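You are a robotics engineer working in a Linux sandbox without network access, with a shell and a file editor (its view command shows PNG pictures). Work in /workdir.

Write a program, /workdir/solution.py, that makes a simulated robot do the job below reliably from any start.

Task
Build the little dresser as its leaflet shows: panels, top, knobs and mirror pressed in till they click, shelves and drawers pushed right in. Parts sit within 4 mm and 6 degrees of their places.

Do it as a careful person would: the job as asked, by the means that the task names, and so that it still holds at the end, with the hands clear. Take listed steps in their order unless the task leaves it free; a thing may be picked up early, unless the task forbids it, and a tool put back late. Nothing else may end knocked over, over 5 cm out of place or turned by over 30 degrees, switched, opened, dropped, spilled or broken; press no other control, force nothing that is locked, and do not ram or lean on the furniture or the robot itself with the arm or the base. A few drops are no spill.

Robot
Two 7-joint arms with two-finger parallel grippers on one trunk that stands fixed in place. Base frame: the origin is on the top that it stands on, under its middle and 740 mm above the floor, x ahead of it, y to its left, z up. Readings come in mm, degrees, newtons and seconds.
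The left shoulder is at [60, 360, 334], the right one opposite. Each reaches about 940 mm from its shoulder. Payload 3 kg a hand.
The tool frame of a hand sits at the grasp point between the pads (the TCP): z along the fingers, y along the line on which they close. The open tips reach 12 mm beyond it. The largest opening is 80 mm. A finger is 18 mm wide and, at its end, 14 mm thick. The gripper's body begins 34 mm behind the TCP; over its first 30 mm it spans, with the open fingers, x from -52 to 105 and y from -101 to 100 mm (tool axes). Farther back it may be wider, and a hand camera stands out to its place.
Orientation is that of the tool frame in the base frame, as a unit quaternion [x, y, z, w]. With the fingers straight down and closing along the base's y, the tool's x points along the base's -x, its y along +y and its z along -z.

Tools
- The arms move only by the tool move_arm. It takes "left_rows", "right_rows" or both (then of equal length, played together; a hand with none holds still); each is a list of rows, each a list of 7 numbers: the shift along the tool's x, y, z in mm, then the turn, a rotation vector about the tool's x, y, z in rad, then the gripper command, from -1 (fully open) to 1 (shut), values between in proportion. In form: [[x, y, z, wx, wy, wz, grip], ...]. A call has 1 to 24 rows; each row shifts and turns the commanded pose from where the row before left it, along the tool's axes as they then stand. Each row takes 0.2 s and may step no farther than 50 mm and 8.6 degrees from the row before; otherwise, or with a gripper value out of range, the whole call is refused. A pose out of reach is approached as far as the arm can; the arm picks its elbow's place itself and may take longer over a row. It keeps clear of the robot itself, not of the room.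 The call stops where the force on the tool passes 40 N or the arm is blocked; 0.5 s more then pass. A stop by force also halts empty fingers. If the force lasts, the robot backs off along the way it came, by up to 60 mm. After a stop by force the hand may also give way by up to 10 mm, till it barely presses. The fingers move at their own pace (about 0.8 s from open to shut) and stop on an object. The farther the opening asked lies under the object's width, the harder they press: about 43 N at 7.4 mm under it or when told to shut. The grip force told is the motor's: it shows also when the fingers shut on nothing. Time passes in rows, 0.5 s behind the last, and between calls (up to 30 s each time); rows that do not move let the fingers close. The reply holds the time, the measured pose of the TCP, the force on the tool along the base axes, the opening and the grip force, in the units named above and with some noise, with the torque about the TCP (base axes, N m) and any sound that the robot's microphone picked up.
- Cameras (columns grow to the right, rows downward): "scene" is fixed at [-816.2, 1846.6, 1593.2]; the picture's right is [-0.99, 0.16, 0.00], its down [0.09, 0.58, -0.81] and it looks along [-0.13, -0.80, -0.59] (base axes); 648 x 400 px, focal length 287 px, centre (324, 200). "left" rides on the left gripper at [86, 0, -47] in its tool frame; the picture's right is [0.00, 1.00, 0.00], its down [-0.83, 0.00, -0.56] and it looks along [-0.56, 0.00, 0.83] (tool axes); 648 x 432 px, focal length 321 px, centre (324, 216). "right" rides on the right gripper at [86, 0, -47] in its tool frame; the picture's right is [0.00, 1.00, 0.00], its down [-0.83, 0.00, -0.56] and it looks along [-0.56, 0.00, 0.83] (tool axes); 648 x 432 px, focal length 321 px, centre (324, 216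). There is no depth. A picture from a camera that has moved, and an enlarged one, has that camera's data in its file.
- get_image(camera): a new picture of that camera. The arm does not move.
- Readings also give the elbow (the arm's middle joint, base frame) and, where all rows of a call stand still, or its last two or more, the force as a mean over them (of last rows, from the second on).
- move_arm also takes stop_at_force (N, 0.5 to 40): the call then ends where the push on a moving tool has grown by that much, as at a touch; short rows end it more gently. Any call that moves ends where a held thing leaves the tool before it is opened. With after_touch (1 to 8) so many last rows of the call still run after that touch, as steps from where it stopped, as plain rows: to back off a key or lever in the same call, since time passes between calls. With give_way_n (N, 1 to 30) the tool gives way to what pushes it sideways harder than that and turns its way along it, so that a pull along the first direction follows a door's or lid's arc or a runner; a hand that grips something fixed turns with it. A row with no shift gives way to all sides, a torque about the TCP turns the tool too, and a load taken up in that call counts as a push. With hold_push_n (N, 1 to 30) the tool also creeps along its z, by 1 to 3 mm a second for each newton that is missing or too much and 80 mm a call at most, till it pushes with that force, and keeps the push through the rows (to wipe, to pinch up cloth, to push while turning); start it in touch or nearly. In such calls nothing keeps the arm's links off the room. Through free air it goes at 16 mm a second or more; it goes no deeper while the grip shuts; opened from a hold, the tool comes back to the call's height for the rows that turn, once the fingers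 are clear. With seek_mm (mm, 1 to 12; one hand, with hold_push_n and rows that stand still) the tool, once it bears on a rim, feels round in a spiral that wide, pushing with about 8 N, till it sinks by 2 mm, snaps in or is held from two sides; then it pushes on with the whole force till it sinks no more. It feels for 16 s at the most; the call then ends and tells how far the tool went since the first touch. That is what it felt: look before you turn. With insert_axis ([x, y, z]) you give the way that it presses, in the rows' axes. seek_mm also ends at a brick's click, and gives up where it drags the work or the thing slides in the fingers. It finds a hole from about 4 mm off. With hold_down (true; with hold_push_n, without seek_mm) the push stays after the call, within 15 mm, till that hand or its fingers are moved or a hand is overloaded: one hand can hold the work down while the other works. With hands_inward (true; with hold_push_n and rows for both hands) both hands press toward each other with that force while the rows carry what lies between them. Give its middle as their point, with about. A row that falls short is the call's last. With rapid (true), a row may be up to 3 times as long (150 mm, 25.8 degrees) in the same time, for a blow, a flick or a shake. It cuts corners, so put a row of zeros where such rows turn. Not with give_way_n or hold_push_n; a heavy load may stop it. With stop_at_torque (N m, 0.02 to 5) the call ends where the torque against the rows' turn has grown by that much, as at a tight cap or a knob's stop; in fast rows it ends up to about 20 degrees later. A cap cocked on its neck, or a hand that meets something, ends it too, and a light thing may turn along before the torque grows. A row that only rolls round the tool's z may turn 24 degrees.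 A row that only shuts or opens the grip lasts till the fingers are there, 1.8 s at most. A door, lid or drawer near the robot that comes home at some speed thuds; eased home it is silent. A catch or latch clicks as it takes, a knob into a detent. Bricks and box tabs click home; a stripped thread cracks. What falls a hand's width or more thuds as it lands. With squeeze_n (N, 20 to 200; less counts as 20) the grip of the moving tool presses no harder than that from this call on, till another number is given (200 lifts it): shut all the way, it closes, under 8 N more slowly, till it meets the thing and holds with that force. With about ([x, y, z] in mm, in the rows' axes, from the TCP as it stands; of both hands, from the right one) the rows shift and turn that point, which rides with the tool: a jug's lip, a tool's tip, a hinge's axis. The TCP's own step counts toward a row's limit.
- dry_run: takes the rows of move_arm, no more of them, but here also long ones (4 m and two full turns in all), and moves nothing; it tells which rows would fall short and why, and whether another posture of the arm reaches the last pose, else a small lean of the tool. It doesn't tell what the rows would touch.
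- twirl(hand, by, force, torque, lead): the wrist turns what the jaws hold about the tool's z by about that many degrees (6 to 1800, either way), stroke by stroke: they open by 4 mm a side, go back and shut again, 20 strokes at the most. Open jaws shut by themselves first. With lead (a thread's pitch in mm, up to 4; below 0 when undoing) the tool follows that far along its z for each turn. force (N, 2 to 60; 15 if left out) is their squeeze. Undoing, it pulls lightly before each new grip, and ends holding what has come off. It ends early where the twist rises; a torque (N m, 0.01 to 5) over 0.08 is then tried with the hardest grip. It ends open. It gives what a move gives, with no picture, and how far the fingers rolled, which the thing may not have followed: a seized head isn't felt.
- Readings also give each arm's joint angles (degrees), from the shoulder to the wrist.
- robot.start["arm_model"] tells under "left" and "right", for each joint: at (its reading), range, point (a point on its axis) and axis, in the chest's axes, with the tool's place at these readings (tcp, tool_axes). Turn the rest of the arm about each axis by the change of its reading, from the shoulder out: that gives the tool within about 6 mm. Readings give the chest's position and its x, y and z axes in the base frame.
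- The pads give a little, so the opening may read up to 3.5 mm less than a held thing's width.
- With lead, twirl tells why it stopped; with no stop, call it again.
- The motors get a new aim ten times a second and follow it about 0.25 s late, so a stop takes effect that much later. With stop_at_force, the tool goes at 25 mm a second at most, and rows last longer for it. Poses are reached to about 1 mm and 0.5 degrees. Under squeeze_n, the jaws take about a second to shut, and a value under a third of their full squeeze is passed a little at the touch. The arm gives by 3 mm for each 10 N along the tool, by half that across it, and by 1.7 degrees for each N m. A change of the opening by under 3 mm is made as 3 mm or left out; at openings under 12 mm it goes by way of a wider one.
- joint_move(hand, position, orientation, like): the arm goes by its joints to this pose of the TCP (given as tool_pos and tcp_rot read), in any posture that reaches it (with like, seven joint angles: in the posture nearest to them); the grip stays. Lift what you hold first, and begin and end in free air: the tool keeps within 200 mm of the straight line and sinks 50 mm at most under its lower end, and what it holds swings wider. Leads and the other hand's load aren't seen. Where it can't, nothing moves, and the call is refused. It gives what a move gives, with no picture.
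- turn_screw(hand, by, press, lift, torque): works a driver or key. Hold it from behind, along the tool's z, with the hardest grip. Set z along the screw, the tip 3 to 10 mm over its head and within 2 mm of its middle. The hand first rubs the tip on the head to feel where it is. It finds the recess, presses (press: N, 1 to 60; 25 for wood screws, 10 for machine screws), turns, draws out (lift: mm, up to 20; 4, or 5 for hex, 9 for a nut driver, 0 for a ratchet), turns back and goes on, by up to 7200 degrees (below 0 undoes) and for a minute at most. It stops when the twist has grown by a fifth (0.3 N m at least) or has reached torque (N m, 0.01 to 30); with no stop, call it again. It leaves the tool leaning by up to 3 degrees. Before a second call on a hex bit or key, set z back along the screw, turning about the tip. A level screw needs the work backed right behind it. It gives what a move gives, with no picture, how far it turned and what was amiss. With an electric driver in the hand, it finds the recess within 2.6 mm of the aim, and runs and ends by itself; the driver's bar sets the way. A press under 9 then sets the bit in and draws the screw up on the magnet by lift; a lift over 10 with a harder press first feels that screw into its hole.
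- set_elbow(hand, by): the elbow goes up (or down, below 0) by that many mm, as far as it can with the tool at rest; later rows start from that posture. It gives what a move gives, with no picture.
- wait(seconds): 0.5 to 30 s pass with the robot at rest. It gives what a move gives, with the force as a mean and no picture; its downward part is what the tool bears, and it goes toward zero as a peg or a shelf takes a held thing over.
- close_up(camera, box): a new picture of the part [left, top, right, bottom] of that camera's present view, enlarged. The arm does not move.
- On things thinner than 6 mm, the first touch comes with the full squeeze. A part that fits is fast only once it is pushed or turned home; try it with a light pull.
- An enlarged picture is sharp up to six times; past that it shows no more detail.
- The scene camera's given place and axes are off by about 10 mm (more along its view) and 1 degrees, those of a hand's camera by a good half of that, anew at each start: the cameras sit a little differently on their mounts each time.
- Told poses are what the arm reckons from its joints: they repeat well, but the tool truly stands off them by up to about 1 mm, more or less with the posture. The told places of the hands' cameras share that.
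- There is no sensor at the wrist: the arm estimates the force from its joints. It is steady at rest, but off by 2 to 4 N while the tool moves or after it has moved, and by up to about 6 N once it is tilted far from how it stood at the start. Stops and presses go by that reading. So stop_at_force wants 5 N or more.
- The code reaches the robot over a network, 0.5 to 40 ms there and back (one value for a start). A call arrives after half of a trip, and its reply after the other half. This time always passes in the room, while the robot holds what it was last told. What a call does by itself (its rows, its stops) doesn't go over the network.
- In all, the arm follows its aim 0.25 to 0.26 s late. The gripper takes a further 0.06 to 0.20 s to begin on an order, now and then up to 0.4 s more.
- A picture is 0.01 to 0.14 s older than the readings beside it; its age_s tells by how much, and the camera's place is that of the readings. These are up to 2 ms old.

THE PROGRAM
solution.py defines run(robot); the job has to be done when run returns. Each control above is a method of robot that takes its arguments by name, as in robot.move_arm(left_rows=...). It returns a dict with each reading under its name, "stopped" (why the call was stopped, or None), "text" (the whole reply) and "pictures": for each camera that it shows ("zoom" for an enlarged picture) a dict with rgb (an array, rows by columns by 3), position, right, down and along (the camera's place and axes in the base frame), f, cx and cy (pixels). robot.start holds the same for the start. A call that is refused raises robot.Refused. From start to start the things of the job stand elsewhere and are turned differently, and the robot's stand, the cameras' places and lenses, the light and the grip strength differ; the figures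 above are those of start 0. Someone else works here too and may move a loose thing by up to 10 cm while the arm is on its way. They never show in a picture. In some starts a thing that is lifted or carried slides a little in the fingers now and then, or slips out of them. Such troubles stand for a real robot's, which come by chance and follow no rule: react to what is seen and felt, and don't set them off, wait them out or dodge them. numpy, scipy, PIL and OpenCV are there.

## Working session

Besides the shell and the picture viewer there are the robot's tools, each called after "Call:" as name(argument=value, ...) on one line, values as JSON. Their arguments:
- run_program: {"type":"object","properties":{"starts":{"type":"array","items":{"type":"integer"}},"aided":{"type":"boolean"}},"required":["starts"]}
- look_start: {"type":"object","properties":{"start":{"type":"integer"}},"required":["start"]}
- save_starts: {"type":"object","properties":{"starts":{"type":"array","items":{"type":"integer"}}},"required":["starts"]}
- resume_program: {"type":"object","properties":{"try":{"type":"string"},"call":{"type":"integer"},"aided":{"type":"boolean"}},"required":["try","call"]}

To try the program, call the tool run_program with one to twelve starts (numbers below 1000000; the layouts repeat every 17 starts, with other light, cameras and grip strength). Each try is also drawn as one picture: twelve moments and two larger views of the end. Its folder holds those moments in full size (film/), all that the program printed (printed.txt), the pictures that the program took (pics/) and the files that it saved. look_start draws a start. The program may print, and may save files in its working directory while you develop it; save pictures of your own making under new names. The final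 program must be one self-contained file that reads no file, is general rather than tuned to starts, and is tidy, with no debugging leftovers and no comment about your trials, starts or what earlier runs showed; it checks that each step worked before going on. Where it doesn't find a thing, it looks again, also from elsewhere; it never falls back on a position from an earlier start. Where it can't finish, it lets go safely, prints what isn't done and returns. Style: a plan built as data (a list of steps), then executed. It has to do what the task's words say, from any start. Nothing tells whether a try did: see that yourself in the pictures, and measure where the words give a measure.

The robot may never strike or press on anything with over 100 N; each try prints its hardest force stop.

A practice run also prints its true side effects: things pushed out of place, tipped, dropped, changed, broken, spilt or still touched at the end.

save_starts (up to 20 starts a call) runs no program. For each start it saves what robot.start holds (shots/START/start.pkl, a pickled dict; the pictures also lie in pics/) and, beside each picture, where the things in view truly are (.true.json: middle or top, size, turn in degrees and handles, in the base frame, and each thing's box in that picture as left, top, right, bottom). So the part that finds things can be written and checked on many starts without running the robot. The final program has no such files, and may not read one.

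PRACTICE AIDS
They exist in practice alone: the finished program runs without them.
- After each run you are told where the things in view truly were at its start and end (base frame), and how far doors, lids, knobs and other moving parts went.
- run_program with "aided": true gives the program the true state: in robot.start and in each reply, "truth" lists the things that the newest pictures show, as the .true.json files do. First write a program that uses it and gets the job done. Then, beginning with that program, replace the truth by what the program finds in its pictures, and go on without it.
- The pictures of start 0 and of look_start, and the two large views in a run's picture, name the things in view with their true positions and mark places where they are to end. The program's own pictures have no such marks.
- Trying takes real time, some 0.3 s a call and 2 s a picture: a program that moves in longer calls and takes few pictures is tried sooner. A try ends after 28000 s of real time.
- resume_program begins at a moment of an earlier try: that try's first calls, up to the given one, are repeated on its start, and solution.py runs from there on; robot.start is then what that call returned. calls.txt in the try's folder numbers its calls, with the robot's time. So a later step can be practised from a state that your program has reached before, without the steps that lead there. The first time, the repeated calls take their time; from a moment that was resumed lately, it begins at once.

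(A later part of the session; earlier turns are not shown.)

```bash
cd /workdir && sed -n 1,420p src/job.py
```

```text
# ---------------------------------------------------------------- how the parts are held

# T: the tool in the part's frame. short: how far from home the fingers have to let go of the part; None if it cannot be seated so.
Grip = namedtuple("Grip", "T width opening cost short")
# spare: more grips, for a part that has been dropped. entry: how far it goes into its seat. clear: from how high it is brought in.
Kind = namedtuple("Kind", "grips spare entry clear turns clicks")
# seat: the pose in the dresser, for a place in it. check: what else has to hold there. tumbles: the part will not stay as it is put.
Spot = namedtuple("Spot", "T seat cost check tumbles", defaults=(None, 0.0, lambda: True, False))
Option = namedtuple("Option", "cost hand grip postures spot")


def pinches(at, closings, leans, width, opening, cost=0.0, short=None, rest=HERE):
    """Grips from the +z of the frame rest, either way round. They close along its y turned by closings, and lean about that line."""
    return [Grip(inv(rest) @ shift(*at) @ turn("z", closing) @ turn("y", lean) @ DOWN @ turn("z", flip), width, opening, cost + abs(lean) / 15, short)
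            for closing in closings for lean in leans for flip in (0, 180)]


def boss_grips():
    """The top is seated only with the camera behind it, from where that sees the dresser."""
    return [grip._replace(short=0 if grip.T[1, 0] > 0 else None) for grip in pinches((0, 24, 28), [90], LEANS, 46, 62)]


def top_grips():
    rims = [((x, y, 25), 0) for x in (0, -40, 40) for y in (-52.5, 52.5) if x or y < 0] + [((x, 0, 25), 90) for x in (-66.5, 66.5)]
    return boss_grips() + [grip for at, closing in rims for grip in pinches(at, [closing], [0], 3, 14, 4)]


def drawer_grips():
    """By the front, to seat a drawer that stands on its back; by a side wall, aslant, to stand it so; by any wall, to move it."""
    grips = [grip for x in (0, -25, 25) for grip in pinches((x, 18.5, 5), [0], [0], 37, 52, abs(x) / 10, 10.5)]
    for x in (-50, 50):
        for z, lean in ((-34, 45), (-44, 45), (-40, 38), (-32, 52)):
            grips += pinches((x, 28, z), [90], [lean], 3, 18, abs(lean - 45) / 15 - lean / 15)
        for y in (0, -18, 25):
            grips += pinches((x, y, 27), [90], (0, -15, 15), 3, 16, 1 + abs(y) / 20, rest=LYING_DRAWER)
    for x, (y, width) in itertools.product((0, -25, 25), ((42.8, 3), (-42, 5))):
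        grips += pinches((x, y, 28), [0], (0, -15, 15), width, 17, 1.5 + abs(x) / 20, rest=LYING_DRAWER)
    return grips


def knob_grips():
    """Along its axis or aslant, to seat a knob; from any side, to get a lying one out of a tight place."""
    grips = pinches((0, 0, 15), (0, 90, 45, 135), [0], 16, 28, short=0)
    for lean, z in ((45, 14.3), (52, 14), (60, 13.3)):
        grips += pinches((0, 8.2, z), [90], [lean], 16, 26, -2, 2)
    grips += pinches((0, 8.2, -1), [90], [135], 16, 26, -6)
    for closing, lean, aside in itertools.product(range(0, 180, 15), (0, -20, 20), (0, -5, 5)):
        square = closing % 90 == 0
        at = apply(turn("z", closing), (aside, 0, 14.5 + abs(lean) / 8))
        grips += pinches(at, [closing], [lean], 19, 27 if closing == 90 else 32, 1 + abs(aside) / 4 + (closing != 90) + 2 * (not square), rest=LYING_KNOB)
    return grips


def edge_grips(z, half, width, opening):
    """Across the edges of a plate that lies on either face, with the fingertips just off the table."""
    return [grip for a in (90, -90) for grip in pinches((0, 0, 12.8 - half), [90], [0], width, opening, 2, 2.5, turn("x", a) @ shift(z=-z))]


def face_grips(places, thickness, short):
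    """By the faces of a plate that leans somewhere: places are x, z and the leans from there, for one of its halves."""
    return [grip for x, z, leans in places for sign in (-1, 1)
            for grip in pinches((sign * x, 0, z), [0], np.multiply(sign, leans), thickness, thickness + 15, 3, short)]


def spare_panel_grips(half, thick, head):
    places = [(half - 14, 112, (0, 35, 60)), (half - 8, 105, (75, 100)), (half - 8, 62, (60, 90, 120)), (half - 8, 21, (90, 120)), (12, -9, (150, 180))]
    return edge_grips(132.7, thick / 2, head, head + 12) + face_grips(places, 5, 2.5)


def spare_drawer_grips():
    """By an end of the front, whichever way up the drawer lies; by a side wall, where it stands on its front."""
    ends = [(67.5, 7, 45), (67.5, 18.5, 45), (64.5, 18.5, 0), (67.5, 30, -45), (67.5, 18.5, -45)]
    grips = [Grip(shift(sign * x, y, -2.5) @ turn("z", -sign * (90 + lean)) @ turn("x", -90) @ DOWN @ turn("z", flip), 5, 16, 6, 30)
             for x, y, lean in ends for sign in (-1, 1) for flip in (0, 180)]
    return grips + [grip for x in (-50, 50) for grip in pinches((x, 28, -55), [90], [135], 3, 18)]


PLATES = ("back", "side", "shelf", "mirror")
LEANS = (0, -15, 15, -30, 30, -42, 42)
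PANEL_GRIPS = pinches((0, 0, 104), [0], [0], 5, 18, short=0) + pinches((0, 0, 116), [0], LEANS, 5, 18, 0.7, 0)
SHELF_GRIPS = [grip for x, z in ((0, 76), (0, 82), (-30, 82), (30, 82)) for grip in pinches((x, 0, z), [0], LEANS, 4, 16, abs(x) / 15 + z / 8 - 9.5, 0)]
MIRROR_GRIPS = [grip for x, z in ((0, 62), (0, 72), (-16, 67), (16, 67))
                for grip in pinches((x, 0, z), [0], LEANS + (-55, 55), 6, 18, abs(x) / 4 + z / 14 - 4.4, 0)]
SPARE_SHELF_GRIPS = face_grips([(46, 78, (30, 50, 70)), (50, 60, (50, 75))], 4, 45) + face_grips([(46, 70, (90,)), (46, 44, (60, 90))], 4, None)
SPARE_MIRROR_GRIPS = edge_grips(70, 3, 74, 80) + face_grips([(22, 52, (60, 85, 110)), (18, 32, (110, 140)), (0, 2, (170,))], 6, 2.5)
BLOCK_GRIPS = [grip for y in (0, -25, 25, -50, 50) for grip in pinches((0, y, 17), [90], LEANS[:3], 40, 50, abs(y) / 25)]
TIP_GRIPS = [Grip(shift(0, 23, 169) @ turn("x", lean) @ DOWN @ turn("z", -90), 46, 58, 0, None) for lean in (48, 40)]
KINDS = {"back": Kind(PANEL_GRIPS, spare_panel_grips(61.5, 5, 40), 9, 70, (0, 180), True),
         "side": Kind(PANEL_GRIPS, spare_panel_grips(44, 12, 32), 9, 150, (0, 180), True),
         "top": Kind(top_grips(), [], 8, 95, (0,), True),
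         "shelf": Kind(SHELF_GRIPS, SPARE_SHELF_GRIPS, 88, 150, (0, 180), False),
         "drawer": Kind(drawer_grips(), spare_drawer_grips(), 84, 150, (0,), False),
         "knob": Kind(knob_grips(), [], 8, 70, range(0, 360, 30), True),
         "mirror": Kind(MIRROR_GRIPS, SPARE_MIRROR_GRIPS, 12, 80, (0, 180), True),
         "knob block": Kind(BLOCK_GRIPS, [], 0, 0, (), False)}


def tipped(angle):
    """The dresser tipped about the lower edge of its back. Where it leans too far to wedge, that edge slides forward to save room."""
    return shift(y=np.interp(angle, (60, 90), (54, -54))) @ turn("x", -angle) @ shift(y=-54)


def tipping(start, end):
    """The dresser's poses while it is tipped from one angle to another, as a function of the first."""
    return lambda T: [shift(z=1.5 * (a != end)) @ T @ inv(tipped(start)) @ tipped(a) for a in np.linspace(start, end, 10)[1:]]


def lifting(height):
    return lambda T: [shift(z=height) @ T]


FLAT_SHELF, UPRIGHT_SHELF = shift(y=44, z=2) @ turn("x", 90), shift(y=42)
BACKSTOPS = [turn("z", a) @ shift(x, -half - 44) for a, half, places in ((90, 66, (0, -35, 35, -70, 70)), (0, 118, (0,))) for x in places]
PRY_GRIPS = [Grip(inv(FLAT_SHELF) @ shift(y=-49, z=2.1) @ turn("x", 5) @ shift(y=24, z=12) @ DOWN @ turn("z", flip), 0, 48, 0, None) for flip in (0, 180)]


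def prying(T):
    """How a fingertip moves that raises a flat shelf by one edge, as shifts of its pose T. It keeps pressing the other edge on a backstop that yields."""
    degrees = np.linspace(0, 89.3, 20)
    a, foot, radius = np.radians(degrees), np.interp(degrees, (0, 60), (94.5, 98)), np.interp(degrees, (50, 70), (88, 86.5))
    shifts = zip(foot - radius * np.cos(a) - 2 * np.sin(a), radius * np.sin(a) + 2 * np.cos(a) - 2)
    return [T @ inv(FLAT_SHELF) @ shift(0, y, z) @ FLAT_SHELF for y, z in shifts]


def footing(part):
    """The place on the table under the middle of a plate."""
    return level(part.T @ shift(*part.shape.middle))


def handy(T, spot):
    """Whether a hand may come to a spot pointing so: down to the table, or at least level to a seat."""
    return T[2, 2] < (-0.2 if spot.seat is None else 0.05)


class Planner(Scout):
    """Chooses hands, grips and places."""

    def __init__(self, robot):
        super().__init__(robot)
        self.grips, self.failures, self.homes, self.latest, self.origin = {}, [], {}, None, None

    @contextmanager
    def supposing(self, part, T, parent=None):
        was = part.local, part.parent
        part.put(T, parent)
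        try:
            yield
        finally:
            part.local, part.parent = was

    def load(self, part, grip):
        return [(shape, inv(grip.T) @ T) for shape, T in self.room.riders(part)]

    def lift(self, part):
        return lifting(70 if part.root is part and not (part.astray and part.name in PLATES) else 155)

    def pick_way(self, part, grip, motion):
        """Tool poses: for the last look, at the grip, and on with the part."""
        return [part.T @ grip.T @ shift(z=-90)] + [T @ grip.T for T in [part.T] + motion(part.T)]

    def lead(self, part, spot, height):
        """The part's pose at a height over its spot. A side keeps off the back panel till it is nearly down."""
        T = spot.T if spot.seat is None else self.dresser.T @ spot.seat
        return shift(*(-6 * (part.name == "side" and height > 12) * self.dresser.T[:3, 1])) @ shift(z=height) @ T

    def place_way(self, part, grip, spot):
        """Tool poses: over the spot, where the fingers let go, and away."""
        heights = (70, 0) if spot.seat is None else (KINDS[part.name].clear, grip.short)
        way = [self.lead(part, spot, height) @ grip.T for height in heights]
        return way + [way[-1] @ shift(z=-70)]

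    def pickup(self, hand, part, grip, motion, lets_go=False):
        """The option of taking a part with this hand and grip, if there is one."""
        way = self.pick_way(part, grip, motion)
        way += [way[-1] @ shift(z=-105)] * lets_go
        if min(T[2, 3] + 20 for T in way) < 0 or way[0][2, 2] > -0.2:
            return None
        spare = hand.fits(way[:2], grip.opening, [part.root])
        spare = spare > 0 and min(spare, hand.fits(way[1:], grip.opening, [part.root], skip=[part]))
        postures = spare > 0 and hand.postures(way, self.load(part, grip), [part] * lets_go)
        return Option(grip.cost + postures[0][0] + 1 / (spare + 1), hand, grip, postures, None) if postures else None

    def placing(self, pick, part, spot):
        """The option pick, continued to a spot, if that can be done."""
        way, load = self.place_way(part, pick.grip, spot), self.load(part, pick.grip)
        if not handy(way[0], spot):
            return None
        near = [] if spot.seat is None else [self.dresser]
        spare = pick.hand.fits(way[:2], pick.grip.opening, near, load, [part])
        spare = spare > 0 and min(spare, pick.hand.fits(way[1:], pick.grip.opening, near, skip=[part]))
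        postures = spare > 0 and pick.hand.postures(way, load, [part])
        return pick._replace(cost=pick.cost + postures[0][0] + spot.cost + 1 / (spare + 1), spot=spot) if postures else None

    def grips_of(self, part):
        """The grips on a part, the cheapest first. The dresser is taken by its top or, without that, by its back."""
        if part is not self.dresser:
            return self.ranked(KINDS[part.name].grips + KINDS[part.name].spare * part.astray, part)
        fitted = {thing.name: thing.local for thing in self.room.things if thing.parent is part and thing.fitted}
        name, grips = ("top", boss_grips()) if "top" in fitted else ("back", PANEL_GRIPS)
        return self.ranked([grip._replace(T=fitted[name] @ grip.T, short=None) for grip in grips if name in fitted], part)

    def ranked(self, grips, part):
        """The grips by their cost, which is raised where one like it has just failed on this part."""
        misses = lambda grip: sum(thing is part and np.abs(untwist(inv(T) @ grip.T)).max() < 14 for thing, T in self.failures)
        return sorted((grip._replace(cost=grip.cost + 4 * misses(grip)) for grip in grips), key=lambda grip: grip.cost)

    def picks(self, part, grips):
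        """The ways of taking a part, or the one in which it is held."""
        if part.parent in self.hands:
            return [Option(0, part.parent, self.grips[part.parent]._replace(T=inv(part.local)), None, None)]
        return filter(None, (self.pickup(hand, part, grip, self.lift(part)) for grip in grips for hand in self.hands))

    def transfer(self, part, spots, enough=99):
        """The best option of getting a part to one of the spots in one grip; the search ends with enough spots that will do."""
        found, picks = [], None
        for spot in spots:
            if picks is None:
                ending = spot.T if spot.seat is None else self.dresser.T @ spot.seat
                grips = [grip for grip in self.grips_of(part) if handy(ending @ grip.T, spot) and (spot.seat is None or grip.short is not None)]
                picks = self.picks(part, grips)
            picks, these = itertools.tee(picks)
            options, tried = [], 0
            for tried, pick in enumerate(itertools.islice(these, 12), 1):
                if pick.grip.cost + spot.cost + 3.5 > min((option.cost for option in found + options), default=np.inf):
                    break
                if spot.seat is None or pick.grip.short is not None:
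                    options += filter(None, [self.placing(pick, part, spot)])
            if options and spot.check():
                found.append(min(options, key=lambda option: option.cost))
            if len(found) >= enough or not tried:
                break
        return min(found, key=lambda option: option.cost, default=None)

    def seats(self, name, seat):
        """The spots in which a part may fill a seat. A knob's is wherever its drawer has settled."""
        holes = [drawer.local @ shift(y=18.5) for drawer in self.all("drawer") if drawer.fitted and name == "knob"]
        seat = next((hole for hole in holes if apart(hole, seat) < 8), seat)
        return [Spot(None, seat @ turn("z", a)) for a in KINDS[name].turns]

    def free_spots(self, part, rest, outline, rating, check):
        """Spots where a part may be set down as rest has it, with bare table under the points outline; the best rated first."""
        x, y, yaw = np.mgrid[40:620:20, -560:960:20, 0:360:15].reshape(3, -1)
        ground, spare = self.room.ground([part, *self.hands]), np.full(len(x), 45.0)
        c, s = np.cos(np.radians(yaw)), np.sin(np.radians(yaw))
        for u, v in outline:
            spare = np.minimum(spare, ground(np.c_[x + c * u - s * v, y + s * u + c * v, 0 * c]))
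            x, y, yaw, c, s, spare = (values[spare > 7] for values in (x, y, yaw, c, s, spare))
        places = np.tile(HERE, (len(x), 1, 1))
        places[:, :2] = np.transpose([[c, -s, 0 * c, x], [s, c, 0 * c, y]], (2, 0, 1))
        costs = rating(places @ rest) + 25 / spare if len(x) else spare
        for _ in range(60):
            if not np.isfinite(costs).any():
                return
            k = costs.argmin()
            yield Spot(places[k] @ rest, None, costs[k], lambda T=places[k] @ rest: self.holds_with(part, T, check))
            costs[(np.hypot(x - x[k], y - y[k]) < 45) & (np.abs((yaw - yaw[k] + 180) % 360 - 180) < 25)] += 3
            costs[k] = np.inf

    def holds_with(self, part, T, check):
        with self.supposing(part, T):
            return bool(check())

    def remoteness(self, places, best):
        """How awkward places are for the arms: far from the best distance to either base, or close to one."""
        distances = np.array([np.linalg.norm(places - hand.arm.points[0, :2], axis=1) for hand in self.hands])
        return (((distances - best) / 130) ** 2).min(0) + (300 - distances.min(0)).clip(0) / 30

    def stages(self, part, rest, check, tumbles=False):
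        """Spots where a part can be set down to be gripped anew; with room to fall over if it tumbles."""
        def rating(places):
            places = places[:, :2, 3]
            return self.remoteness(places, 520) + np.linalg.norm(places - part.T[:2, 3], axis=1) / 300 \
                + np.linalg.norm(places - self.dresser.T[:2, 3], axis=1) / 400
        outline = apply(rest, self.room.whole(part).skin(25))[:, :2]
        if tumbles:
            outline = outline.mean(0) + (part.shape.half.max() + 15) * np.mgrid[-1:1:7j, -1:1:7j].reshape(2, -1).T
        return self.free_spots(part, rest, np.unique(outline.round(-1), axis=0), rating, check)

    def push_option(self, part):
        """The best way to set the closed fingertips on a part."""
        head = {"drawer": (0, 18.5, 0), "top": (0, 0, 12)}.get(part.name, (0, 0, part.shape.boxes[:, 1, 2].max()))
        grips = pinches(np.add(head, (0, 0, 14)), (0, 90), [0], 0, 0)
        options = list(filter(None, (self.pickup(hand, part, grip, lambda T: []) for hand in self.hands for grip in grips)))
        if not options:
            raise Cramped(f"no hand gets at the {part.name}")
        return min(options, key=lambda option: option.cost)

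    def tip_option(self, start, end):
        options = [self.pickup(hand, self.dresser, grip, tipping(start, end), True) for hand in self.hands for grip in self.ranked(TIP_GRIPS, self.dresser)]
        return min(filter(None, options), key=lambda option: option.cost, default=None)

    def sites(self):
        """Spots where the dresser can be laid on its back, with all its seats in reach."""
        def rating(places):
            way = [tipped(a) @ TIP_GRIPS[0].T for a in range(0, 91, 15)]
            way = [way[0] @ shift(z=-90), *way, way[-1] @ shift(z=-90)]
            middles = (places @ tipped(90) @ shift(z=80))[:, :2, 3]
            return self.remoteness(middles, 480) + np.min([hand.screen(places, way, 58, [self.dresser]) for hand in self.hands], 0)
        outline = list(itertools.product(np.linspace(-68, 68, 6), np.linspace(-56, 120, 9)))
        return self.free_spots(self.dresser, HERE, outline, rating, self.workable)

    def workable(self):
        """Whether the dresser can be laid down where it stands, and be filled there."""
        arc = [self.dresser.T @ tipped(a) for a in (0, 30, 60, 70, 80, 90)]
        if self.room.gap(placed(arc, skin_balls(self.room.riders(self.dresser), 20)), self.room.bodies([self.dresser]), lift=50).min() < 6:
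            return False
        if not self.tip_option(0, 90):
            return False
        with self.supposing(self.dresser, arc[-1]):
            near = [part for part in self.loose("shelf") + self.loose("drawer") if apart(part.T, arc[-1] @ shift(z=80)) < 300]
            return all(any(self.picks(part, self.grips_of(part))) for part in near) \
                and all(self.reachable(step.part, step.seat) for step in PLAN if step.part in ("shelf", "drawer", "knob"))

    def loose(self, name):
        return [part for part in self.all(name) if not part.fitted]

    def reachable(self, name, seat):
        """Whether some hand can put a part of this kind into a seat, even one that it had to take lying down."""
        part = self.loose(name)[0]
        if name == "shelf":
            return self.transfer(part, self.seats(name, seat), 1)
        picks = [Option(0, hand, grip, None, None) for grip in KINDS[name].grips if grip.short for hand in self.hands]
        return any(self.placing(pick, part, spot) for pick in picks for spot in self.seats(name, seat))

    def next_move(self, part, seat):
        """The option that seats a part or, failing that, brings it a step nearer to that."""
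        seating = lambda enough=1: self.transfer(part, self.seats(part.name, seat), enough)
        raising = lambda enough=1: self.transfer(part, self.stages(part, STANDING_DRAWER, seating), enough)
        aslant = lambda: any(self.picks(part, [grip for grip in self.grips_of(part) if 0.5 < -grip.T[2, 2] < 0.9]))
        if part.name == "drawer":
            return seating(99) or raising(2) or self.transfer(part, self.stages(part, LYING_DRAWER, aslant), 2)
        rest = {"top": HERE, "knob": LYING_KNOB}.get(part.name)
        return seating(99) or rest is not None and self.transfer(part, self.stages(part, rest, seating), 1)

    def unloading(self, part):
        """The option of leaving a part on the table anyhow, to be taken anew from where it then lies. A plate is made to fall flat."""
        for pick in itertools.islice(self.picks(part, self.grips_of(part)), 6):
            for tilt in (35, 20) if part.name in PLATES else (0, 20):
                rest = turn("x", tilt) @ DOWN @ inv(pick.grip.T)
                corners = apply(rest, part.shape.boxes.reshape(-1, 3))
                for spot in itertools.islice(self.stages(part, shift(*-corners.mean(0)[:2], -corners[:, 2].min()) @ rest, lambda: True, True), 15):
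                    option = self.placing(pick, part, spot._replace(tumbles=True))
                    if option:
                        return option

    def sliding(self, part, goal):
        """An option and its motion for sliding a plate along till its footing is at goal, straight or by a detour."""
        start, half, rng, bodies = footing(part), part.shape.half, np.random.default_rng(0), self.room.bodies([part])
        outline, face = skin_balls([(part.shape, inv(start) @ part.T)], 15), turn("x", 90 * np.sign(part.T[2, 1])) @ shift(*-part.shape.middle)
        grips = [grip for closing, x, y in ((90, 0, 0), (90, 0, -22), (90, 0, 22), (0, 0, 0), (0, -25, 0), (0, 25, 0))
                 for grip in pinches((x, y, 13 + half[1]), [closing], [0], 0, min(80, 2 * half[0 if closing else 2] - 36), rest=face)]

        def is_free(via):
            spare = self.room.gap(placed(trace([start, via, goal], 8, 6), outline), bodies, lift=50)
            return spare.min() >= min(3, spare[0] - 1)
        detours = (shift(*rng.normal(0, spread, 2)) @ start @ turn("z", rng.normal(0, spread)) for spread in range(160))
        for via in itertools.islice(filter(is_free, detours), 4):
            motion = lambda T: [place @ inv(start) @ T for place in (via, goal)]
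            option = next(filter(None, (self.pickup(hand, part, grip, motion, True) for grip in grips for hand in self.hands)), None)
            if option:
                return option, motion

    def shoving(self, part):
        """An option and its motion for pushing a part out of a tight place with the closed fingertips, to where there is most room."""
        middle, skin = apply(part.T, part.shape.middle), skin_balls([(part.shape, part.T)], 15)
        ground, bodies = self.room.ground([part, *self.hands]), self.room.bodies([part])
        ways = [75 * (footing(part) @ turn("z", a))[:3, 0] for a in range(0, 360, 30)]
        for way in sorted(ways, key=lambda way: self.remoteness((middle + way)[None, :2], 480)[0] - ground(skin[:, :3] + way).clip(None, 25).mean() / 4):
            spare = self.room.gap(placed([shift(*k * way) for k in np.linspace(0, 1, 9)], skin), bodies, lift=50)
            if spare.min() < min(3, spare[0] - 2):
                continue
            motion, heading = lambda T: [shift(*way) @ T], turn("z", np.degrees(np.arctan2(way[1], way[0])))
            for rise, lean, closing in itertools.product((-1, 15, -12), (0, -20), (0, 180, 90, 270)):
                tip = shift(*middle[:2], max(middle[2] + rise, 1 - lean / 5)) @ heading
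                tools = [tip @ shift(-back) @ turn("y", lean) @ shift(z=12) @ DOWN @ turn("z", closing) for back in range(0, 110, 3)]
                gaps = self.room.gap(placed(tools, finger_balls(0)), [(part.shape, part.T)], False)
                if gaps.min() < 0 and gaps[-1] > 5:
                    grip = Grip(inv(part.T) @ tools[np.flatnonzero(gaps <= 5)[-1] + 1], 0, 0, 0, None)
                    option = next(filter(None, (self.pickup(hand, part, grip, motion, True) for hand in self.hands)), None)
                    if option:
                        return option, motion

    def pry_option(self, part):
        options = [self.pickup(hand, part, grip, prying, True) for hand in self.hands for grip in self.ranked(PRY_GRIPS, part)]
        return min(filter(None, options), key=lambda option: option.cost, default=None)

    def backstops(self, part):
        """The footings along the panel block at which a shelf can be stood up, the nearest first."""
        block, ground = self.all("panel block")[0], self.room.ground([part, *self.hands])
        for place in sorted((block.T @ turn("z", a) @ T for a in (0, 180) for T in BACKSTOPS), key=lambda place: apart(place, footing(part))):
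            if ground(apply(place @ shift(y=-8) @ FLAT_SHELF, SHELF.skin(15))).min() > 3 \
                    and self.holds_with(part, place @ FLAT_SHELF, lambda: self.pry_option(part)) \
                    and self.holds_with(part, place @ UPRIGHT_SHELF, lambda: any(self.picks(part, SHELF_GRIPS))):
                yield place

    def is_seated(self, part, seat):
        """Whether a part sticks in a seat, home or not."""
        offs = [untwist(inv(self.dresser.T @ spot.seat) @ part.T) for spot in self.seats(part.name, seat)]
        return any((np.abs(off) < (3, 3, KINDS[part.name].entry - 3, 7, 7, 16)).all() for off in offs)

    def clearings(self, part, seat):
        """(option, thing) for moving a thing that keeps the hands from a part or from its seat."""
        if part.parent in self.hands or not self.room.need:
            return
        block, takeable = self.all("knob block")[0], lambda: any(self.picks(part, self.grips_of(part)))
        if apart(part.T, block.T) < 150 and not takeable():
            places = [self.homes.get(block, block.T) @ shift(x, y) for x, y in ((-36, 0), (36, 0), (-25, -25), (25, 25), (-25, 25), (25, -25))]
            bare = lambda: self.room.gap(placed([block.T], skin_balls([(KNOB_BLOCK, HERE)], 8)), self.room.bodies([block]), lift=50)[0] > 2
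            spots = [Spot(T, None, 0, lambda T=T: self.holds_with(block, T, lambda: bare() and takeable())) for T in places]
            yield self.transfer(block, spots, 1), block
        if self.dresser.T[2, 2] > 0.9:
            seating = lambda: self.transfer(part, self.seats(part.name, seat), 1)
            yield self.transfer(self.dresser, itertools.islice(self.stages(self.dresser, HERE, seating), 20), 1), self.dresser


# ---------------------------------------------------------------- building

class Builder(Planner):
```

```bash
cd /workdir && sed -n 420,909p src/job.py
```

```text
class Builder(Planner):
    """Carries the steps out."""

    # -- taking and setting down

    def grasp(self, option, part, motion):
        """Looks at a part once more and grips it, in a posture from which it can be moved as motion says."""
        hand, grip = option.hand, option.grip
        hand.enter(self.pick_way(part, grip, motion), option.postures)
        hand.open(grip.opening)
        view = hand.look(self.room.corners(part), 20)
        self.measure(part.root, [view])
        if part.root is not part and not self.adjust(part, view, (0.7, 0.4, 0.3, 0.4, 0.3, 0.3)):
            raise Missing(part)
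        T = part.T
        self.failures.append((part, grip.T))
        hand.glide(T @ grip.T @ shift(z=-28), step=15, stop_at_force=15)
        hand.settle(T @ grip.T @ shift(z=-28))
        if not hand.move(hand.aim @ shift(z=28), step=5, stop_at_force=10):
            if apart(hand.T, T @ grip.T) > 2.5:
                raise Trouble(f"something keeps the fingers from the {part.name}")
            hand.move(hand.aim @ shift(z=-0.5))
        hand.open(0)
        log("grip", part.name, hand.name, hand.width, untwist(inv(T @ grip.T) @ hand.T))
        if not abs(hand.width - grip.width) < 5.5 or hand.width < 1.2:
            self.let_go(hand, grip.opening)
            raise Trouble(f"the {part.name} is not between the fingers")
        off = untwist(inv(T @ grip.T) @ hand.T) * (1, 0, 1, 0, 1, 0)
        part.local, part.parent, self.grips[hand] = inv(grip.T @ twist(off)), hand, grip
        self.origin = T[:2, 3]
        self.failures.clear()

    def check_hold(self, hand):
        part = hand.held
        if hand.width < max(1.2, self.grips[hand].width - 8):
            log("LOST", part.name, hand.width, self.sounds[-2:])
            part.put(part.T)
            raise Missing(part, self.origin, (self.origin + part.T[:2, 3]) / 2)

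    def regard(self, hand, view=None):
        """Corrects how the part lies in the fingers. Tells whether that is much as before.

        Edge-on, a panel shows little of that and other plates nothing. A knob that cannot be made out is no longer fit to be seated so."""
        self.check_hold(hand)
        part, before, grip = hand.held, hand.held.local, self.grips[hand]
        edge_on = part.name in PLATES and grip.width < 10
        if edge_on and part.name in ("shelf", "mirror") or part.name == "knob" and grip.short is None:
            return True
        shape, others = self.room.whole(part), self.around(part)

        def fits(view, tries):
            return [Fit(shape, hand.T @ turn("y", a) @ before, [view], (slide, 0.3, slide * (slide > 2 or not shape.round), 0.4, swing, 0.4),
                        others, inv(before) @ turn("y", -61)) for a, slide, swing in tries]
        kept, slid = fits(view or hand.look(self.room.corners(part), 20), [(0, 0.4, 0.3) if edge_on else (0, 1.5, 1.5), (0, 6, 4)])
        fit = slid if slid.weight > kept.weight + (0.08 if edge_on or shape.round else 0.02) else kept
        if fit.score < 0.58 and not shape.round:
            fit = max([fit, *fits(hand.look(), [(a, 7, 4) for a in range(-80, 81, 10)])], key=lambda other: other.weight + 0.08 * (other is fit))
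        log("in hand", part.name, fit.score, untwist(inv(hand.T) @ fit.T @ inv(before)))
        if shape.round and fit.score < 0.52:
            self.grips[hand] = grip._replace(short=None)
            return False
        if fit.score > 0.45:
            part.put(fit.T, hand)
        return np.abs(untwist(part.local @ inv(before))).max() < 6

    def verify_hold(self, hand, view=None):
        if not self.regard(hand, view):
            raise Trouble(f"the {hand.held.name} has slid in the fingers")

    def let_go(self, hand, opening):
        hand.aim = hand.T
        hand.open(opening)
        hand.glide(hand.aim @ shift(z=-25), step=10)
        hand.glide(hand.aim @ shift(z=-45))

    def set_down(self, hand, part, spot):
        hand.glide(shift(z=30) @ spot.T @ inv(part.local), stop_at_force=12)
        self.verify_hold(hand)
        hand.settle(shift(z=12) @ spot.T @ inv(part.local), part.local)
        hand.move(shift(z=-12.5) @ hand.aim, step=3, stop_at_force=10)
        self.check_hold(hand)
        log("set down", untwist(inv(spot.T) @ part.T))
        if part.T[2, 3] - spot.T[2, 3] > (12 if spot.tumbles or part.name == "knob" else 3):
            raise Trouble(f"the {part.name} does not come down on the table")
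        part.put(shift(*(part.T - spot.T)[:2, 3]) @ spot.T)
        self.let_go(hand, 45 if spot.tumbles else self.grips[hand].opening)
        if spot.tumbles:
            raise Missing(part)
        view = hand.look(self.room.corners(part), 20)
        if part.name == "knob":
            fit = self.knob_at(self.room.corners(part).mean(0), view, self.around(part))
            log("knob now", fit.score, untwist(inv(part.T) @ fit.T))
            if fit.score < 0.55:
                raise Missing(part)
            part.put(fit.T)
        self.measure(part, [view])

    # -- parts that the jaws cannot take as they lie

    def shove(self, part):
        """Pushes a part aside, to be looked for anew. Returns only if there is no way to do that."""
        option, motion = self.shoving(part) or (None, None)
        if not option:
            return False
        hand, way = option.hand, self.pick_way(part, option.grip, motion)
        log("shove", part.name, untwist(way[1]), (way[2] - way[1])[:3, 3])
        hand.open(0)
        hand.enter(way, option.postures)
        if hand.move(way[1] @ shift(z=-30)) and hand.move(way[1], step=5, stop_at_force=10):
            hand.move(way[2], step=5, stop_at_force=10)
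            part.put(motion(part.T)[-1])
        hand.glide(hand.aim @ shift(z=-105))
        raise Missing(part)

    def slide(self, part, goal):
        """Moves a plate along with the fingertips pressed on its face, till its footing is at goal. Tells whether there was a way."""
        option, motion = self.sliding(part, goal) or (None, None)
        if not option:
            return False
        hand, way = option.hand, self.pick_way(part, option.grip, motion)
        hand.enter(way, option.postures)
        hand.open(option.grip.opening)
        self.measure(part, [hand.look(self.room.corners(part), 20)])
        way = self.pick_way(part, option.grip, motion)
        hand.glide(way[1] @ shift(z=-12), stop_at_force=12)
        hand.move(way[1] @ shift(z=12), step=2, stop_at_force=8)
        touch = inv(way[1]) @ hand.T
        log("slide", untwist(touch), untwist(goal))
        hand.move(*[T @ touch for T in way[2:]], step=10, angle=6, hold_push_n=10)
        log("slid", untwist(inv(way[-1]) @ hand.T), hand.read("ft_force"))
        hand.aim = hand.T
        hand.glide(hand.aim @ shift(z=-105))
        part.put(motion(part.T)[-1])
        self.measure(part, [hand.look(self.room.corners(part), 25)])
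        return True

    def pry(self, part, place):
        """Pushes a flat shelf to a place along the panel block, and raises it there by its other edge. Tells whether a hand could."""
        block, option = self.all("panel block")[0], self.pry_option(part)
        if not option:
            return False
        hand, place = option.hand, inv(block.T) @ place

        def measure_both():
            view = hand.look(np.vstack([self.room.corners(part), self.room.corners(block)]))
            self.measure(block, [view])
            self.measure(part, [view])
        hand.enter(self.pick_way(part, option.grip, prying), option.postures)
        hand.open(option.grip.opening)
        measure_both()
        place, start = block.T @ place, bedded(SHELF, part.T) @ option.grip.T
        log("lies", untwist(inv(place) @ footing(part)))
        self.failures.append((part, option.grip.T))
        hand.glide(shift(z=15) @ start, step=15, stop_at_force=15)
        hand.settle(shift(z=15) @ start)
        hand.move(shift(z=-15) @ hand.aim, step=3, stop_at_force=8)
        hand.settle(start)
        hand.move(*[hand.aim @ inv(start) @ T @ option.grip.T for T in prying(place @ FLAT_SHELF)], step=4, stop_at_force=20)
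        hand.glide(shift(z=6) @ hand.aim, step=1)
        hand.glide(hand.aim @ shift(z=-100))
        part.put(place @ UPRIGHT_SHELF)
        measure_both()
        return True

    def work_loose(self, part):
        """Slides a flat plate to where the jaws can take it. A shelf is too wide for them, so it is stood up. Tells whether anything was done."""
        if part.name not in PLATES or abs(part.T[2, 1]) < 0.98 or part.T[2, 3] > 12:
            return False
        if part.name != "shelf":
            rest = inv(footing(part)) @ part.T
            spots = self.stages(part, rest, lambda: any(self.picks(part, self.grips_of(part))))
            return any(spot.check() and self.slide(part, spot.T @ inv(rest)) for spot in spots)
        for place in self.backstops(part):
            alike = [part.T @ shift(z=44) @ turn(axis, 180) @ shift(z=-44) for axis in "xyz"]
            part.put(max([part.T, *alike], key=lambda T: np.trace(inv(place @ FLAT_SHELF) @ T)))
            off = untwist(inv(place) @ part.T @ inv(FLAT_SHELF))
            if self.pry(part, place @ shift(x=off[0])) if (np.abs(off) < (18, 20, 1, 2, 2, 10)).all() else self.slide(part, place @ shift(y=-8)):
                return True
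        return False

    # -- fitting

    def press(self, hand, most, deepest, relax=True):
        """Down in small steps till it clicks, bears with most newtons, or the TCP is at deepest."""
        heard = len(self.sounds)
        while hand.read("ft_force")[2] - min(self.tare, 2) < most and hand.T[2, 3] > deepest and hand.T[2, 3] - hand.aim[2, 3] < 16:
            if not hand.move(shift(z=-1.5) @ hand.aim) or self.clicked(heard):
                break
            log("  press", hand.T[2, 3] - deepest, hand.read("ft_force")[2] - self.tare)
        if relax:
            hand.move(hand.T)

    def right_itself(self, hand):
        """Eases the grip for a moment, so that a part that is cocked in its seat can settle."""
        hand.open(self.grips[hand].opening)
        hand.open(0)

    def clicked(self, since):
        return any("snap" in sound for sound in self.sounds[since:])

    def look_from_aside(self, hand, part, spot):
        """Has the other hand see how a held part stands to its seat. Tells whether it could."""
        seat, other = self.lead(part, spot, 0), hand.other
        points = np.vstack([self.room.corners(part), self.room.corners(self.dresser)])
        facing = np.degrees(np.arctan2(seat[1, 1], seat[0, 1]))
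        bearings = sorted(facing + np.array([25, -25, 155, 205, 55, -55, 125, 235]), key=lambda a: turn("z", a)[:3, 0] @ hand.T[:3, 2])
        with hand.keeping_still():
            if other.held or not other.watch((part.T + seat)[:3, 3] / 2 + (0, 0, 20), bearings, (35, 55), hand.q):
                return False
            view = other.look(points)
            other.park()
        self.measure(self.dresser, [view])
        pivot, before = inv(part.local), part.T
        fits = [Fit(part.shape, part.T, [view], (slide, 1, slide, 0.4, swing, 0.4), self.around(part), pivot) for slide, swing in ((1.5, 1), (5, 5), (5, 15))]
        fit = max(fits, key=lambda fit: fit.proof)
        log("aside", fit.score, untwist(inv(before) @ fit.T))
        if fit.score > 0.5:
            part.put(fit.T, hand)
        if np.abs(untwist(inv(before) @ part.T)[3:]).max() > 8:
            raise Trouble(f"the {part.name} has swung in the fingers")
        return fit.score > 0.5

    def line_up(self, hand, part, spot, views, aside):
        """Brings a part right over its seat by sight: with the views so far and one more, or by the other hand's camera. Tells whether it got there."""
        kind, tool = KINDS[part.name], lambda height: self.lead(part, spot, height) @ inv(part.local)
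        hand.glide(tool(kind.entry + 22))
        if not (aside and self.look_from_aside(hand, part, spot)):
            near = hand.look(np.vstack([self.room.corners(part), apply(self.lead(part, spot, 0), part.shape.boxes.reshape(-1, 3))]), 25)
            self.verify_hold(hand, near)
            if hand.T[2, 2] < -0.45:
                self.measure(self.dresser, views + [near], 1.5)
        if not hand.move(tool(kind.entry + 14), tool(max(kind.entry + 3.1, 12.1 * (part.name == "side"))), step=4, stop_at_force=10):
            return False
        hand.glide(tool(kind.entry + 2.5), step=3)
        hand.settle(tool(kind.entry + 2.5), part.local @ shift(z=-min(kind.entry, 12) * (part.name != "shelf") - 77 * (part.name == "drawer")))
        return True

    def feel_in(self, hand, part, spot, seek):
        """Lowers a part into its seat, and presses it home or as far as the fingers can go. Tells whether it went."""
        kind, short, heard = KINDS[part.name], self.grips[hand].short, len(self.sounds)
        height = lambda: (part.T - self.lead(part, spot, 0))[2, 3]
        descend = lambda to, step, force: hand.move(shift(z=to - height()) @ hand.aim, step=step, stop_at_force=force)
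        self.tare = hand.read("ft_force")[2]
        descend(max(kind.entry - 6, short), 2, 8)
        log("entered", height(), hand.read("ft_force"))
        if height() > kind.entry - 3 and seek and not self.clicked(heard):
            hand.move(hand.aim, hand.aim, hold_push_n=10, seek_mm=4, insert_axis=(-hand.aim[2, :3]).tolist())
            hand.aim = hand.T
            log("seek", height(), self.reading["stopped"])
        if height() < kind.entry - 3:
            for force in (8, 16):
                if height() > short + 4 and descend(short + 3, 5, force):
                    break
            if short:
                descend(short, 2, 10)
            elif height() < 5 and not self.clicked(heard):
                self.press(hand, 31 if kind.clicks else 9, hand.T[2, 3] - height() - 6)
                if kind.clicks and not self.clicked(heard) and height() < 3:
                    self.right_itself(hand)
                    self.press(hand, 31, hand.T[2, 3] - height() - 6)
        self.check_hold(hand)
        log("in", height(), self.sounds[heard:])
        part.fitted = self.clicked(heard) if kind.clicks else not short and height() < 4
        if part.fitted or short and height() < min(short + 4, kind.entry - 3):
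            part.put(self.lead(part, spot, 0 if part.fitted else max(height(), 0)), self.dresser)
        return part.parent is self.dresser

    def insert(self, hand, part, spot):
        """Puts a held part into its seat and lets go."""
        sees, views = hand.T[2, 2] < -0.45, []
        if sees:
            views.append(hand.look(self.room.corners(self.dresser)))
            self.measure(self.dresser, views)
        self.verify_hold(hand)
        for attempt in range(4):
            aside = not sees or attempt >= (1 if part.name in PLATES else 2)
            if self.line_up(hand, part, spot, [] if attempt else views, aside) and self.feel_in(hand, part, spot, attempt or part.name == "knob"):
                return self.let_go(hand, self.grips[hand].opening)
            hand.glide(shift(z=(self.lead(part, spot, KINDS[part.name].entry + 22) - part.T)[2, 3]) @ hand.T, step=5)
        self.grips[hand] = self.grips[hand]._replace(short=None) if part.name == "knob" else self.grips[hand]
        raise Trouble(f"the {part.name} does not go in")

    def ease_in(self, hand, tool):
        """Where the front of a drawer has caught on the edge above it: draws it off that with the fingertips, and pushes on to tool."""
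        for aside in (-2, -2.5, 5):
            self.press(hand, 5, tool[2, 3] - 1, relax=False)
            hand.move(shift(*aside * self.dresser.T[:3, 2]) @ hand.aim, step=1)
            if hand.move(shift(z=tool[2, 3] - hand.aim[2, 3]) @ hand.aim, step=2, stop_at_force=8):
                return

    def push_home(self, part, seat):
        """Presses a part that is in its seat with the closed fingertips."""
        kind, option, dresser = KINDS[part.name], self.push_option(part), self.dresser
        hand, way = option.hand, self.pick_way(part, option.grip, lambda T: [])
        hand.open(0)
        hand.enter(way, option.postures)
        view = hand.look(self.room.corners(dresser))
        proud = (part.T - dresser.T @ seat)[2, 3]
        if not kind.clicks:
            self.adjust(part, view, (2, 2, 5, 0.5, 0.5, 0.5), [shift(z=-sunk) @ part.T for sunk in np.arange(0, proud + 5, 10)])
        self.measure(dresser, [view])
        if not self.adjust(part, view, (1.5, 1.5, 1, 0.5, 0.5, 0.5)) or not self.is_seated(part, seat):
            part.put(part.T)
            raise Missing(part)
        home = shift(z=(dresser.T @ seat - part.T)[2, 3]) @ part.T
        tool = home @ option.grip.T @ shift(z=2)
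        hand.glide(shift(z=20) @ part.T @ option.grip.T)
        self.tare, heard = hand.read("ft_force")[2], len(self.sounds)
        hand.move(tool, step=3, stop_at_force=8)
        if not self.clicked(heard) and (hand.T - tool)[2, 3] < 6:
            self.press(hand, 31 if kind.clicks else 7, tool[2, 3] - 5)
        if not kind.clicks and (hand.T - tool)[2, 3] > 2:
            self.ease_in(hand, tool)
        above = (hand.T - tool)[2, 3]
        log("pushed", above, self.sounds[heard:])
        part.fitted = self.clicked(heard) or abs(above) < (0.8 if kind.clicks else 2)
        hand.glide(way[0])
        if not part.fitted:
            raise Trouble(f"the {part.name} is not home")
        part.put(home, dresser)
        self.adjust(part, hand.look(self.room.corners(part)), (1.5, 1.5, 0, 0.3, 0.3, 0.5))

    def carry(self, option, part):
        hand, self.latest = option.hand, part
        log("carry", part.name, hand.name, option.cost, untwist(option.grip.T), option.spot.seat is None and untwist(option.spot.T))
        if hand.held is not part:
            lift = self.lift(part)
            self.grasp(option, part, lift)
            hand.glide(*lift(hand.aim))
            self.check_hold(hand)
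        way = self.place_way(part, option.grip._replace(T=inv(part.local)), option.spot)
        hand.enter(way, hand.postures(way, self.room.riders(hand)))
        self.check_hold(hand)
        if option.spot.seat is None:
            self.set_down(hand, part, option.spot)
        else:
            self.insert(hand, part, option.spot)

    # -- the steps

    def fit(self, name, seat):
        """Gets a loose part of this kind into its seat; if need be by way of places on the table, or after moving the dresser."""
        for _ in range(7):
            if any(part.fitted and apart(part.local, seat) < 8 for part in self.all(name)):
                return
            parts = [part for part in self.loose(name) if part.parent in self.hands]
            seated = [part for part in self.loose(name) if not parts and self.is_seated(part, seat)]
            if seated:
                seated[0].put(seated[0].T, self.dresser)
                self.push_home(seated[0], seat)
                continue
            for part in self.loose(name):
                if name == "shelf" and part.astray and not part.parent:
                    part.put(min((part.T, part.T @ UPENDED_SHELF), key=lambda T: self.hardship(part, T)))
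            parts = parts or sorted(self.loose(name), key=lambda part: (part is not self.latest, self.hardship(part, part.T)))
            moves = itertools.chain(((self.next_move(part, seat), part) for part in parts), self.clearings(parts[0], seat),
                                    ((self.unloading(part), part) for part in parts if self.room.need and (part.astray or part.parent in self.hands)))
            option, part = next((move for move in moves if move[0]), (None, None))
            strays = [part for part in parts if part.astray and not part.parent]
            if option:
                if part.name == "knob block":
                    self.homes.setdefault(part, part.T)
                self.carry(option, part)
            elif not (self.room.need and any(map(self.work_loose, strays)) or self.room.need > 1 and any(map(self.shove, strays))):
                break
        raise Cramped(f"no grip gets the {name} to its place")

    def hardship(self, part, T):
        """How hard a part is to take in the pose T."""
        with self.supposing(part, T, part.parent):
            return min((pick.cost for pick in itertools.islice(self.picks(part, self.grips_of(part)), 2)), default=np.inf)

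    def make_room(self):
        if self.dresser.parent or not self.workable():
            option = self.transfer(self.dresser, self.sites(), 2)
            if not option:
                raise Cramped("there is no room to lay the dresser down")
            self.carry(option, self.dresser)

    def tidy(self):
        """Puts back what was moved out of the way."""
        for thing in list(self.homes):
            option = self.transfer(thing, [Spot(self.homes[thing])])
            if option:
                self.carry(option, thing)
            del self.homes[thing]

    def tip(self, end):
        """Tips the dresser to an angle, also from half way."""
        dresser = self.dresser
        start = np.degrees(np.arctan2(-dresser.T[2, 1], dresser.T[2, 2]))
        if not dresser.parent:
            if abs(start - end) < 10:
                return
            option = self.tip_option(start, end)
            if not option and start < 10 and self.room.need > 1:
                self.make_room()
                option = self.tip_option(start, end)
            if not option:
                raise Cramped("no hand can tip the dresser")
            self.grasp(option, dresser, tipping(start, end))
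        hand = dresser.parent
        hand.glide(*[T @ inv(dresser.local) for T in tipping(start, end)(dresser.T)], step=8, angle=5, stop_at_force=22)
        self.check_hold(hand)
        dresser.put(level(dresser.T @ inv(tipped(end))) @ tipped(end))
        log("tipped", hand.read("ft_force"))
        self.let_go(hand, self.grips[hand].opening)
        self.measure(dresser, [self.overlook(self.room.corners(dresser).mean(0)[:2], 480).look(self.room.corners(dresser), 30)])

    def stand_clear(self):
        for hand in self.hands:
            if not hand.park():
                raise Unreachable(f"the {hand.name} arm does not get clear")

    # -- when something goes wrong

    def back_off(self):
        """Takes the hands away from whatever they are close to."""
        for hand in self.hands:
            hand.aim = hand.T
            if hand.held:
                self.regard(hand)
            if hand.held is not self.dresser and hand.fits([hand.T] * 2, hand.opening, load=self.room.riders(hand), margin=25) < 0:
                hand.move(shift(z=70) @ hand.T if hand.held else hand.T @ shift(z=-70), step=15, stop_at_force=20)

    def attempt(self, step):
        """Does a step, and after a setback finds out how things stand and tries again. Tells whether it is done."""
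        self.room.assume(0)
        lost = None
        for hand in self.hands:
            hand.barred.clear()
        for trial in range(18):
            try:
                if trial:
                    self.back_off()
                if lost:
                    self.find_again(lost.thing, *lost.places)
                    lost = None
                step.action(self)
                return True
            except (Trouble, self.robot.Refused) as trouble:
                print(f"{step.words}: {trouble}")
                log("TROUBLE", trouble)
                lost = trouble if isinstance(trouble, Missing) else lost
                if isinstance(trouble, Cramped):
                    if self.room.need > 2:
                        break
                    self.room.assume(self.room.need + 1)
        return False

    def give_up(self):
        """Lowers whatever the hands hold till it rests, lets go and stands clear."""
        for hand in self.hands:
            part, hand.aim = hand.held, hand.T
            if part:
                with suppress(Trouble, self.robot.Refused):
                    option = self.unloading(part)
                    if option:
                        hand.enter(self.place_way(part, option.grip, option.spot))
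                hand.move(shift(z=-self.room.corners(part)[:, 2].min() - 2) @ hand.aim, step=10, stop_at_force=8)
                part.put(part.T)
                with suppress(Trouble):
                    self.let_go(hand, self.grips[hand].opening)
        with suppress(Trouble, self.robot.Refused):
            self.back_off()
        with suppress(Trouble, self.robot.Refused):
            self.stand_clear()


Step = namedtuple("Step", "words action part seat", defaults=(None, None))
FLOORS = (18, 60.7, 102.7)


def fitting(words, part, seat):
    return Step(words, lambda builder: builder.fit(part, seat), part, seat)


PLAN = [Step("find the kit", Builder.survey),
        fitting("press the back panel in", "back", shift(0, 44, 18)),
        *[fitting(f"press the {which} side in", "side", shift(x, -3, 18) @ turn("z", 90)) for which, x in (("left", -59), ("right", 59))],
        fitting("press the top on", "top", shift(z=140)),
        Step("stand the dresser where there is room", Builder.make_room),
        Step("lay it on its back", lambda builder: builder.tip(90)),
        *[fitting(f"slide shelf {k + 1} in", "shelf", shift(0, 41, z) @ turn("x", 90)) for k, z in enumerate((58.9, 100.9))],
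        *[fitting(f"push drawer {k + 1} in", "drawer", shift(0, -52, z + 0.5) @ turn("x", 90)) for k, z in enumerate(FLOORS)],
        *[fitting(f"press knob {k + 1} in", "knob", shift(0, -52, z + 18.8) @ turn("x", 90)) for k, z in enumerate(FLOORS)],
        Step("put back what was in the way", Builder.tidy),
        Step("stand the dresser up", lambda builder: builder.tip(0)),
        fitting("press the mirror in", "mirror", shift(0, 24, 168)),
        Step("stand clear", Builder.stand_clear)]
```

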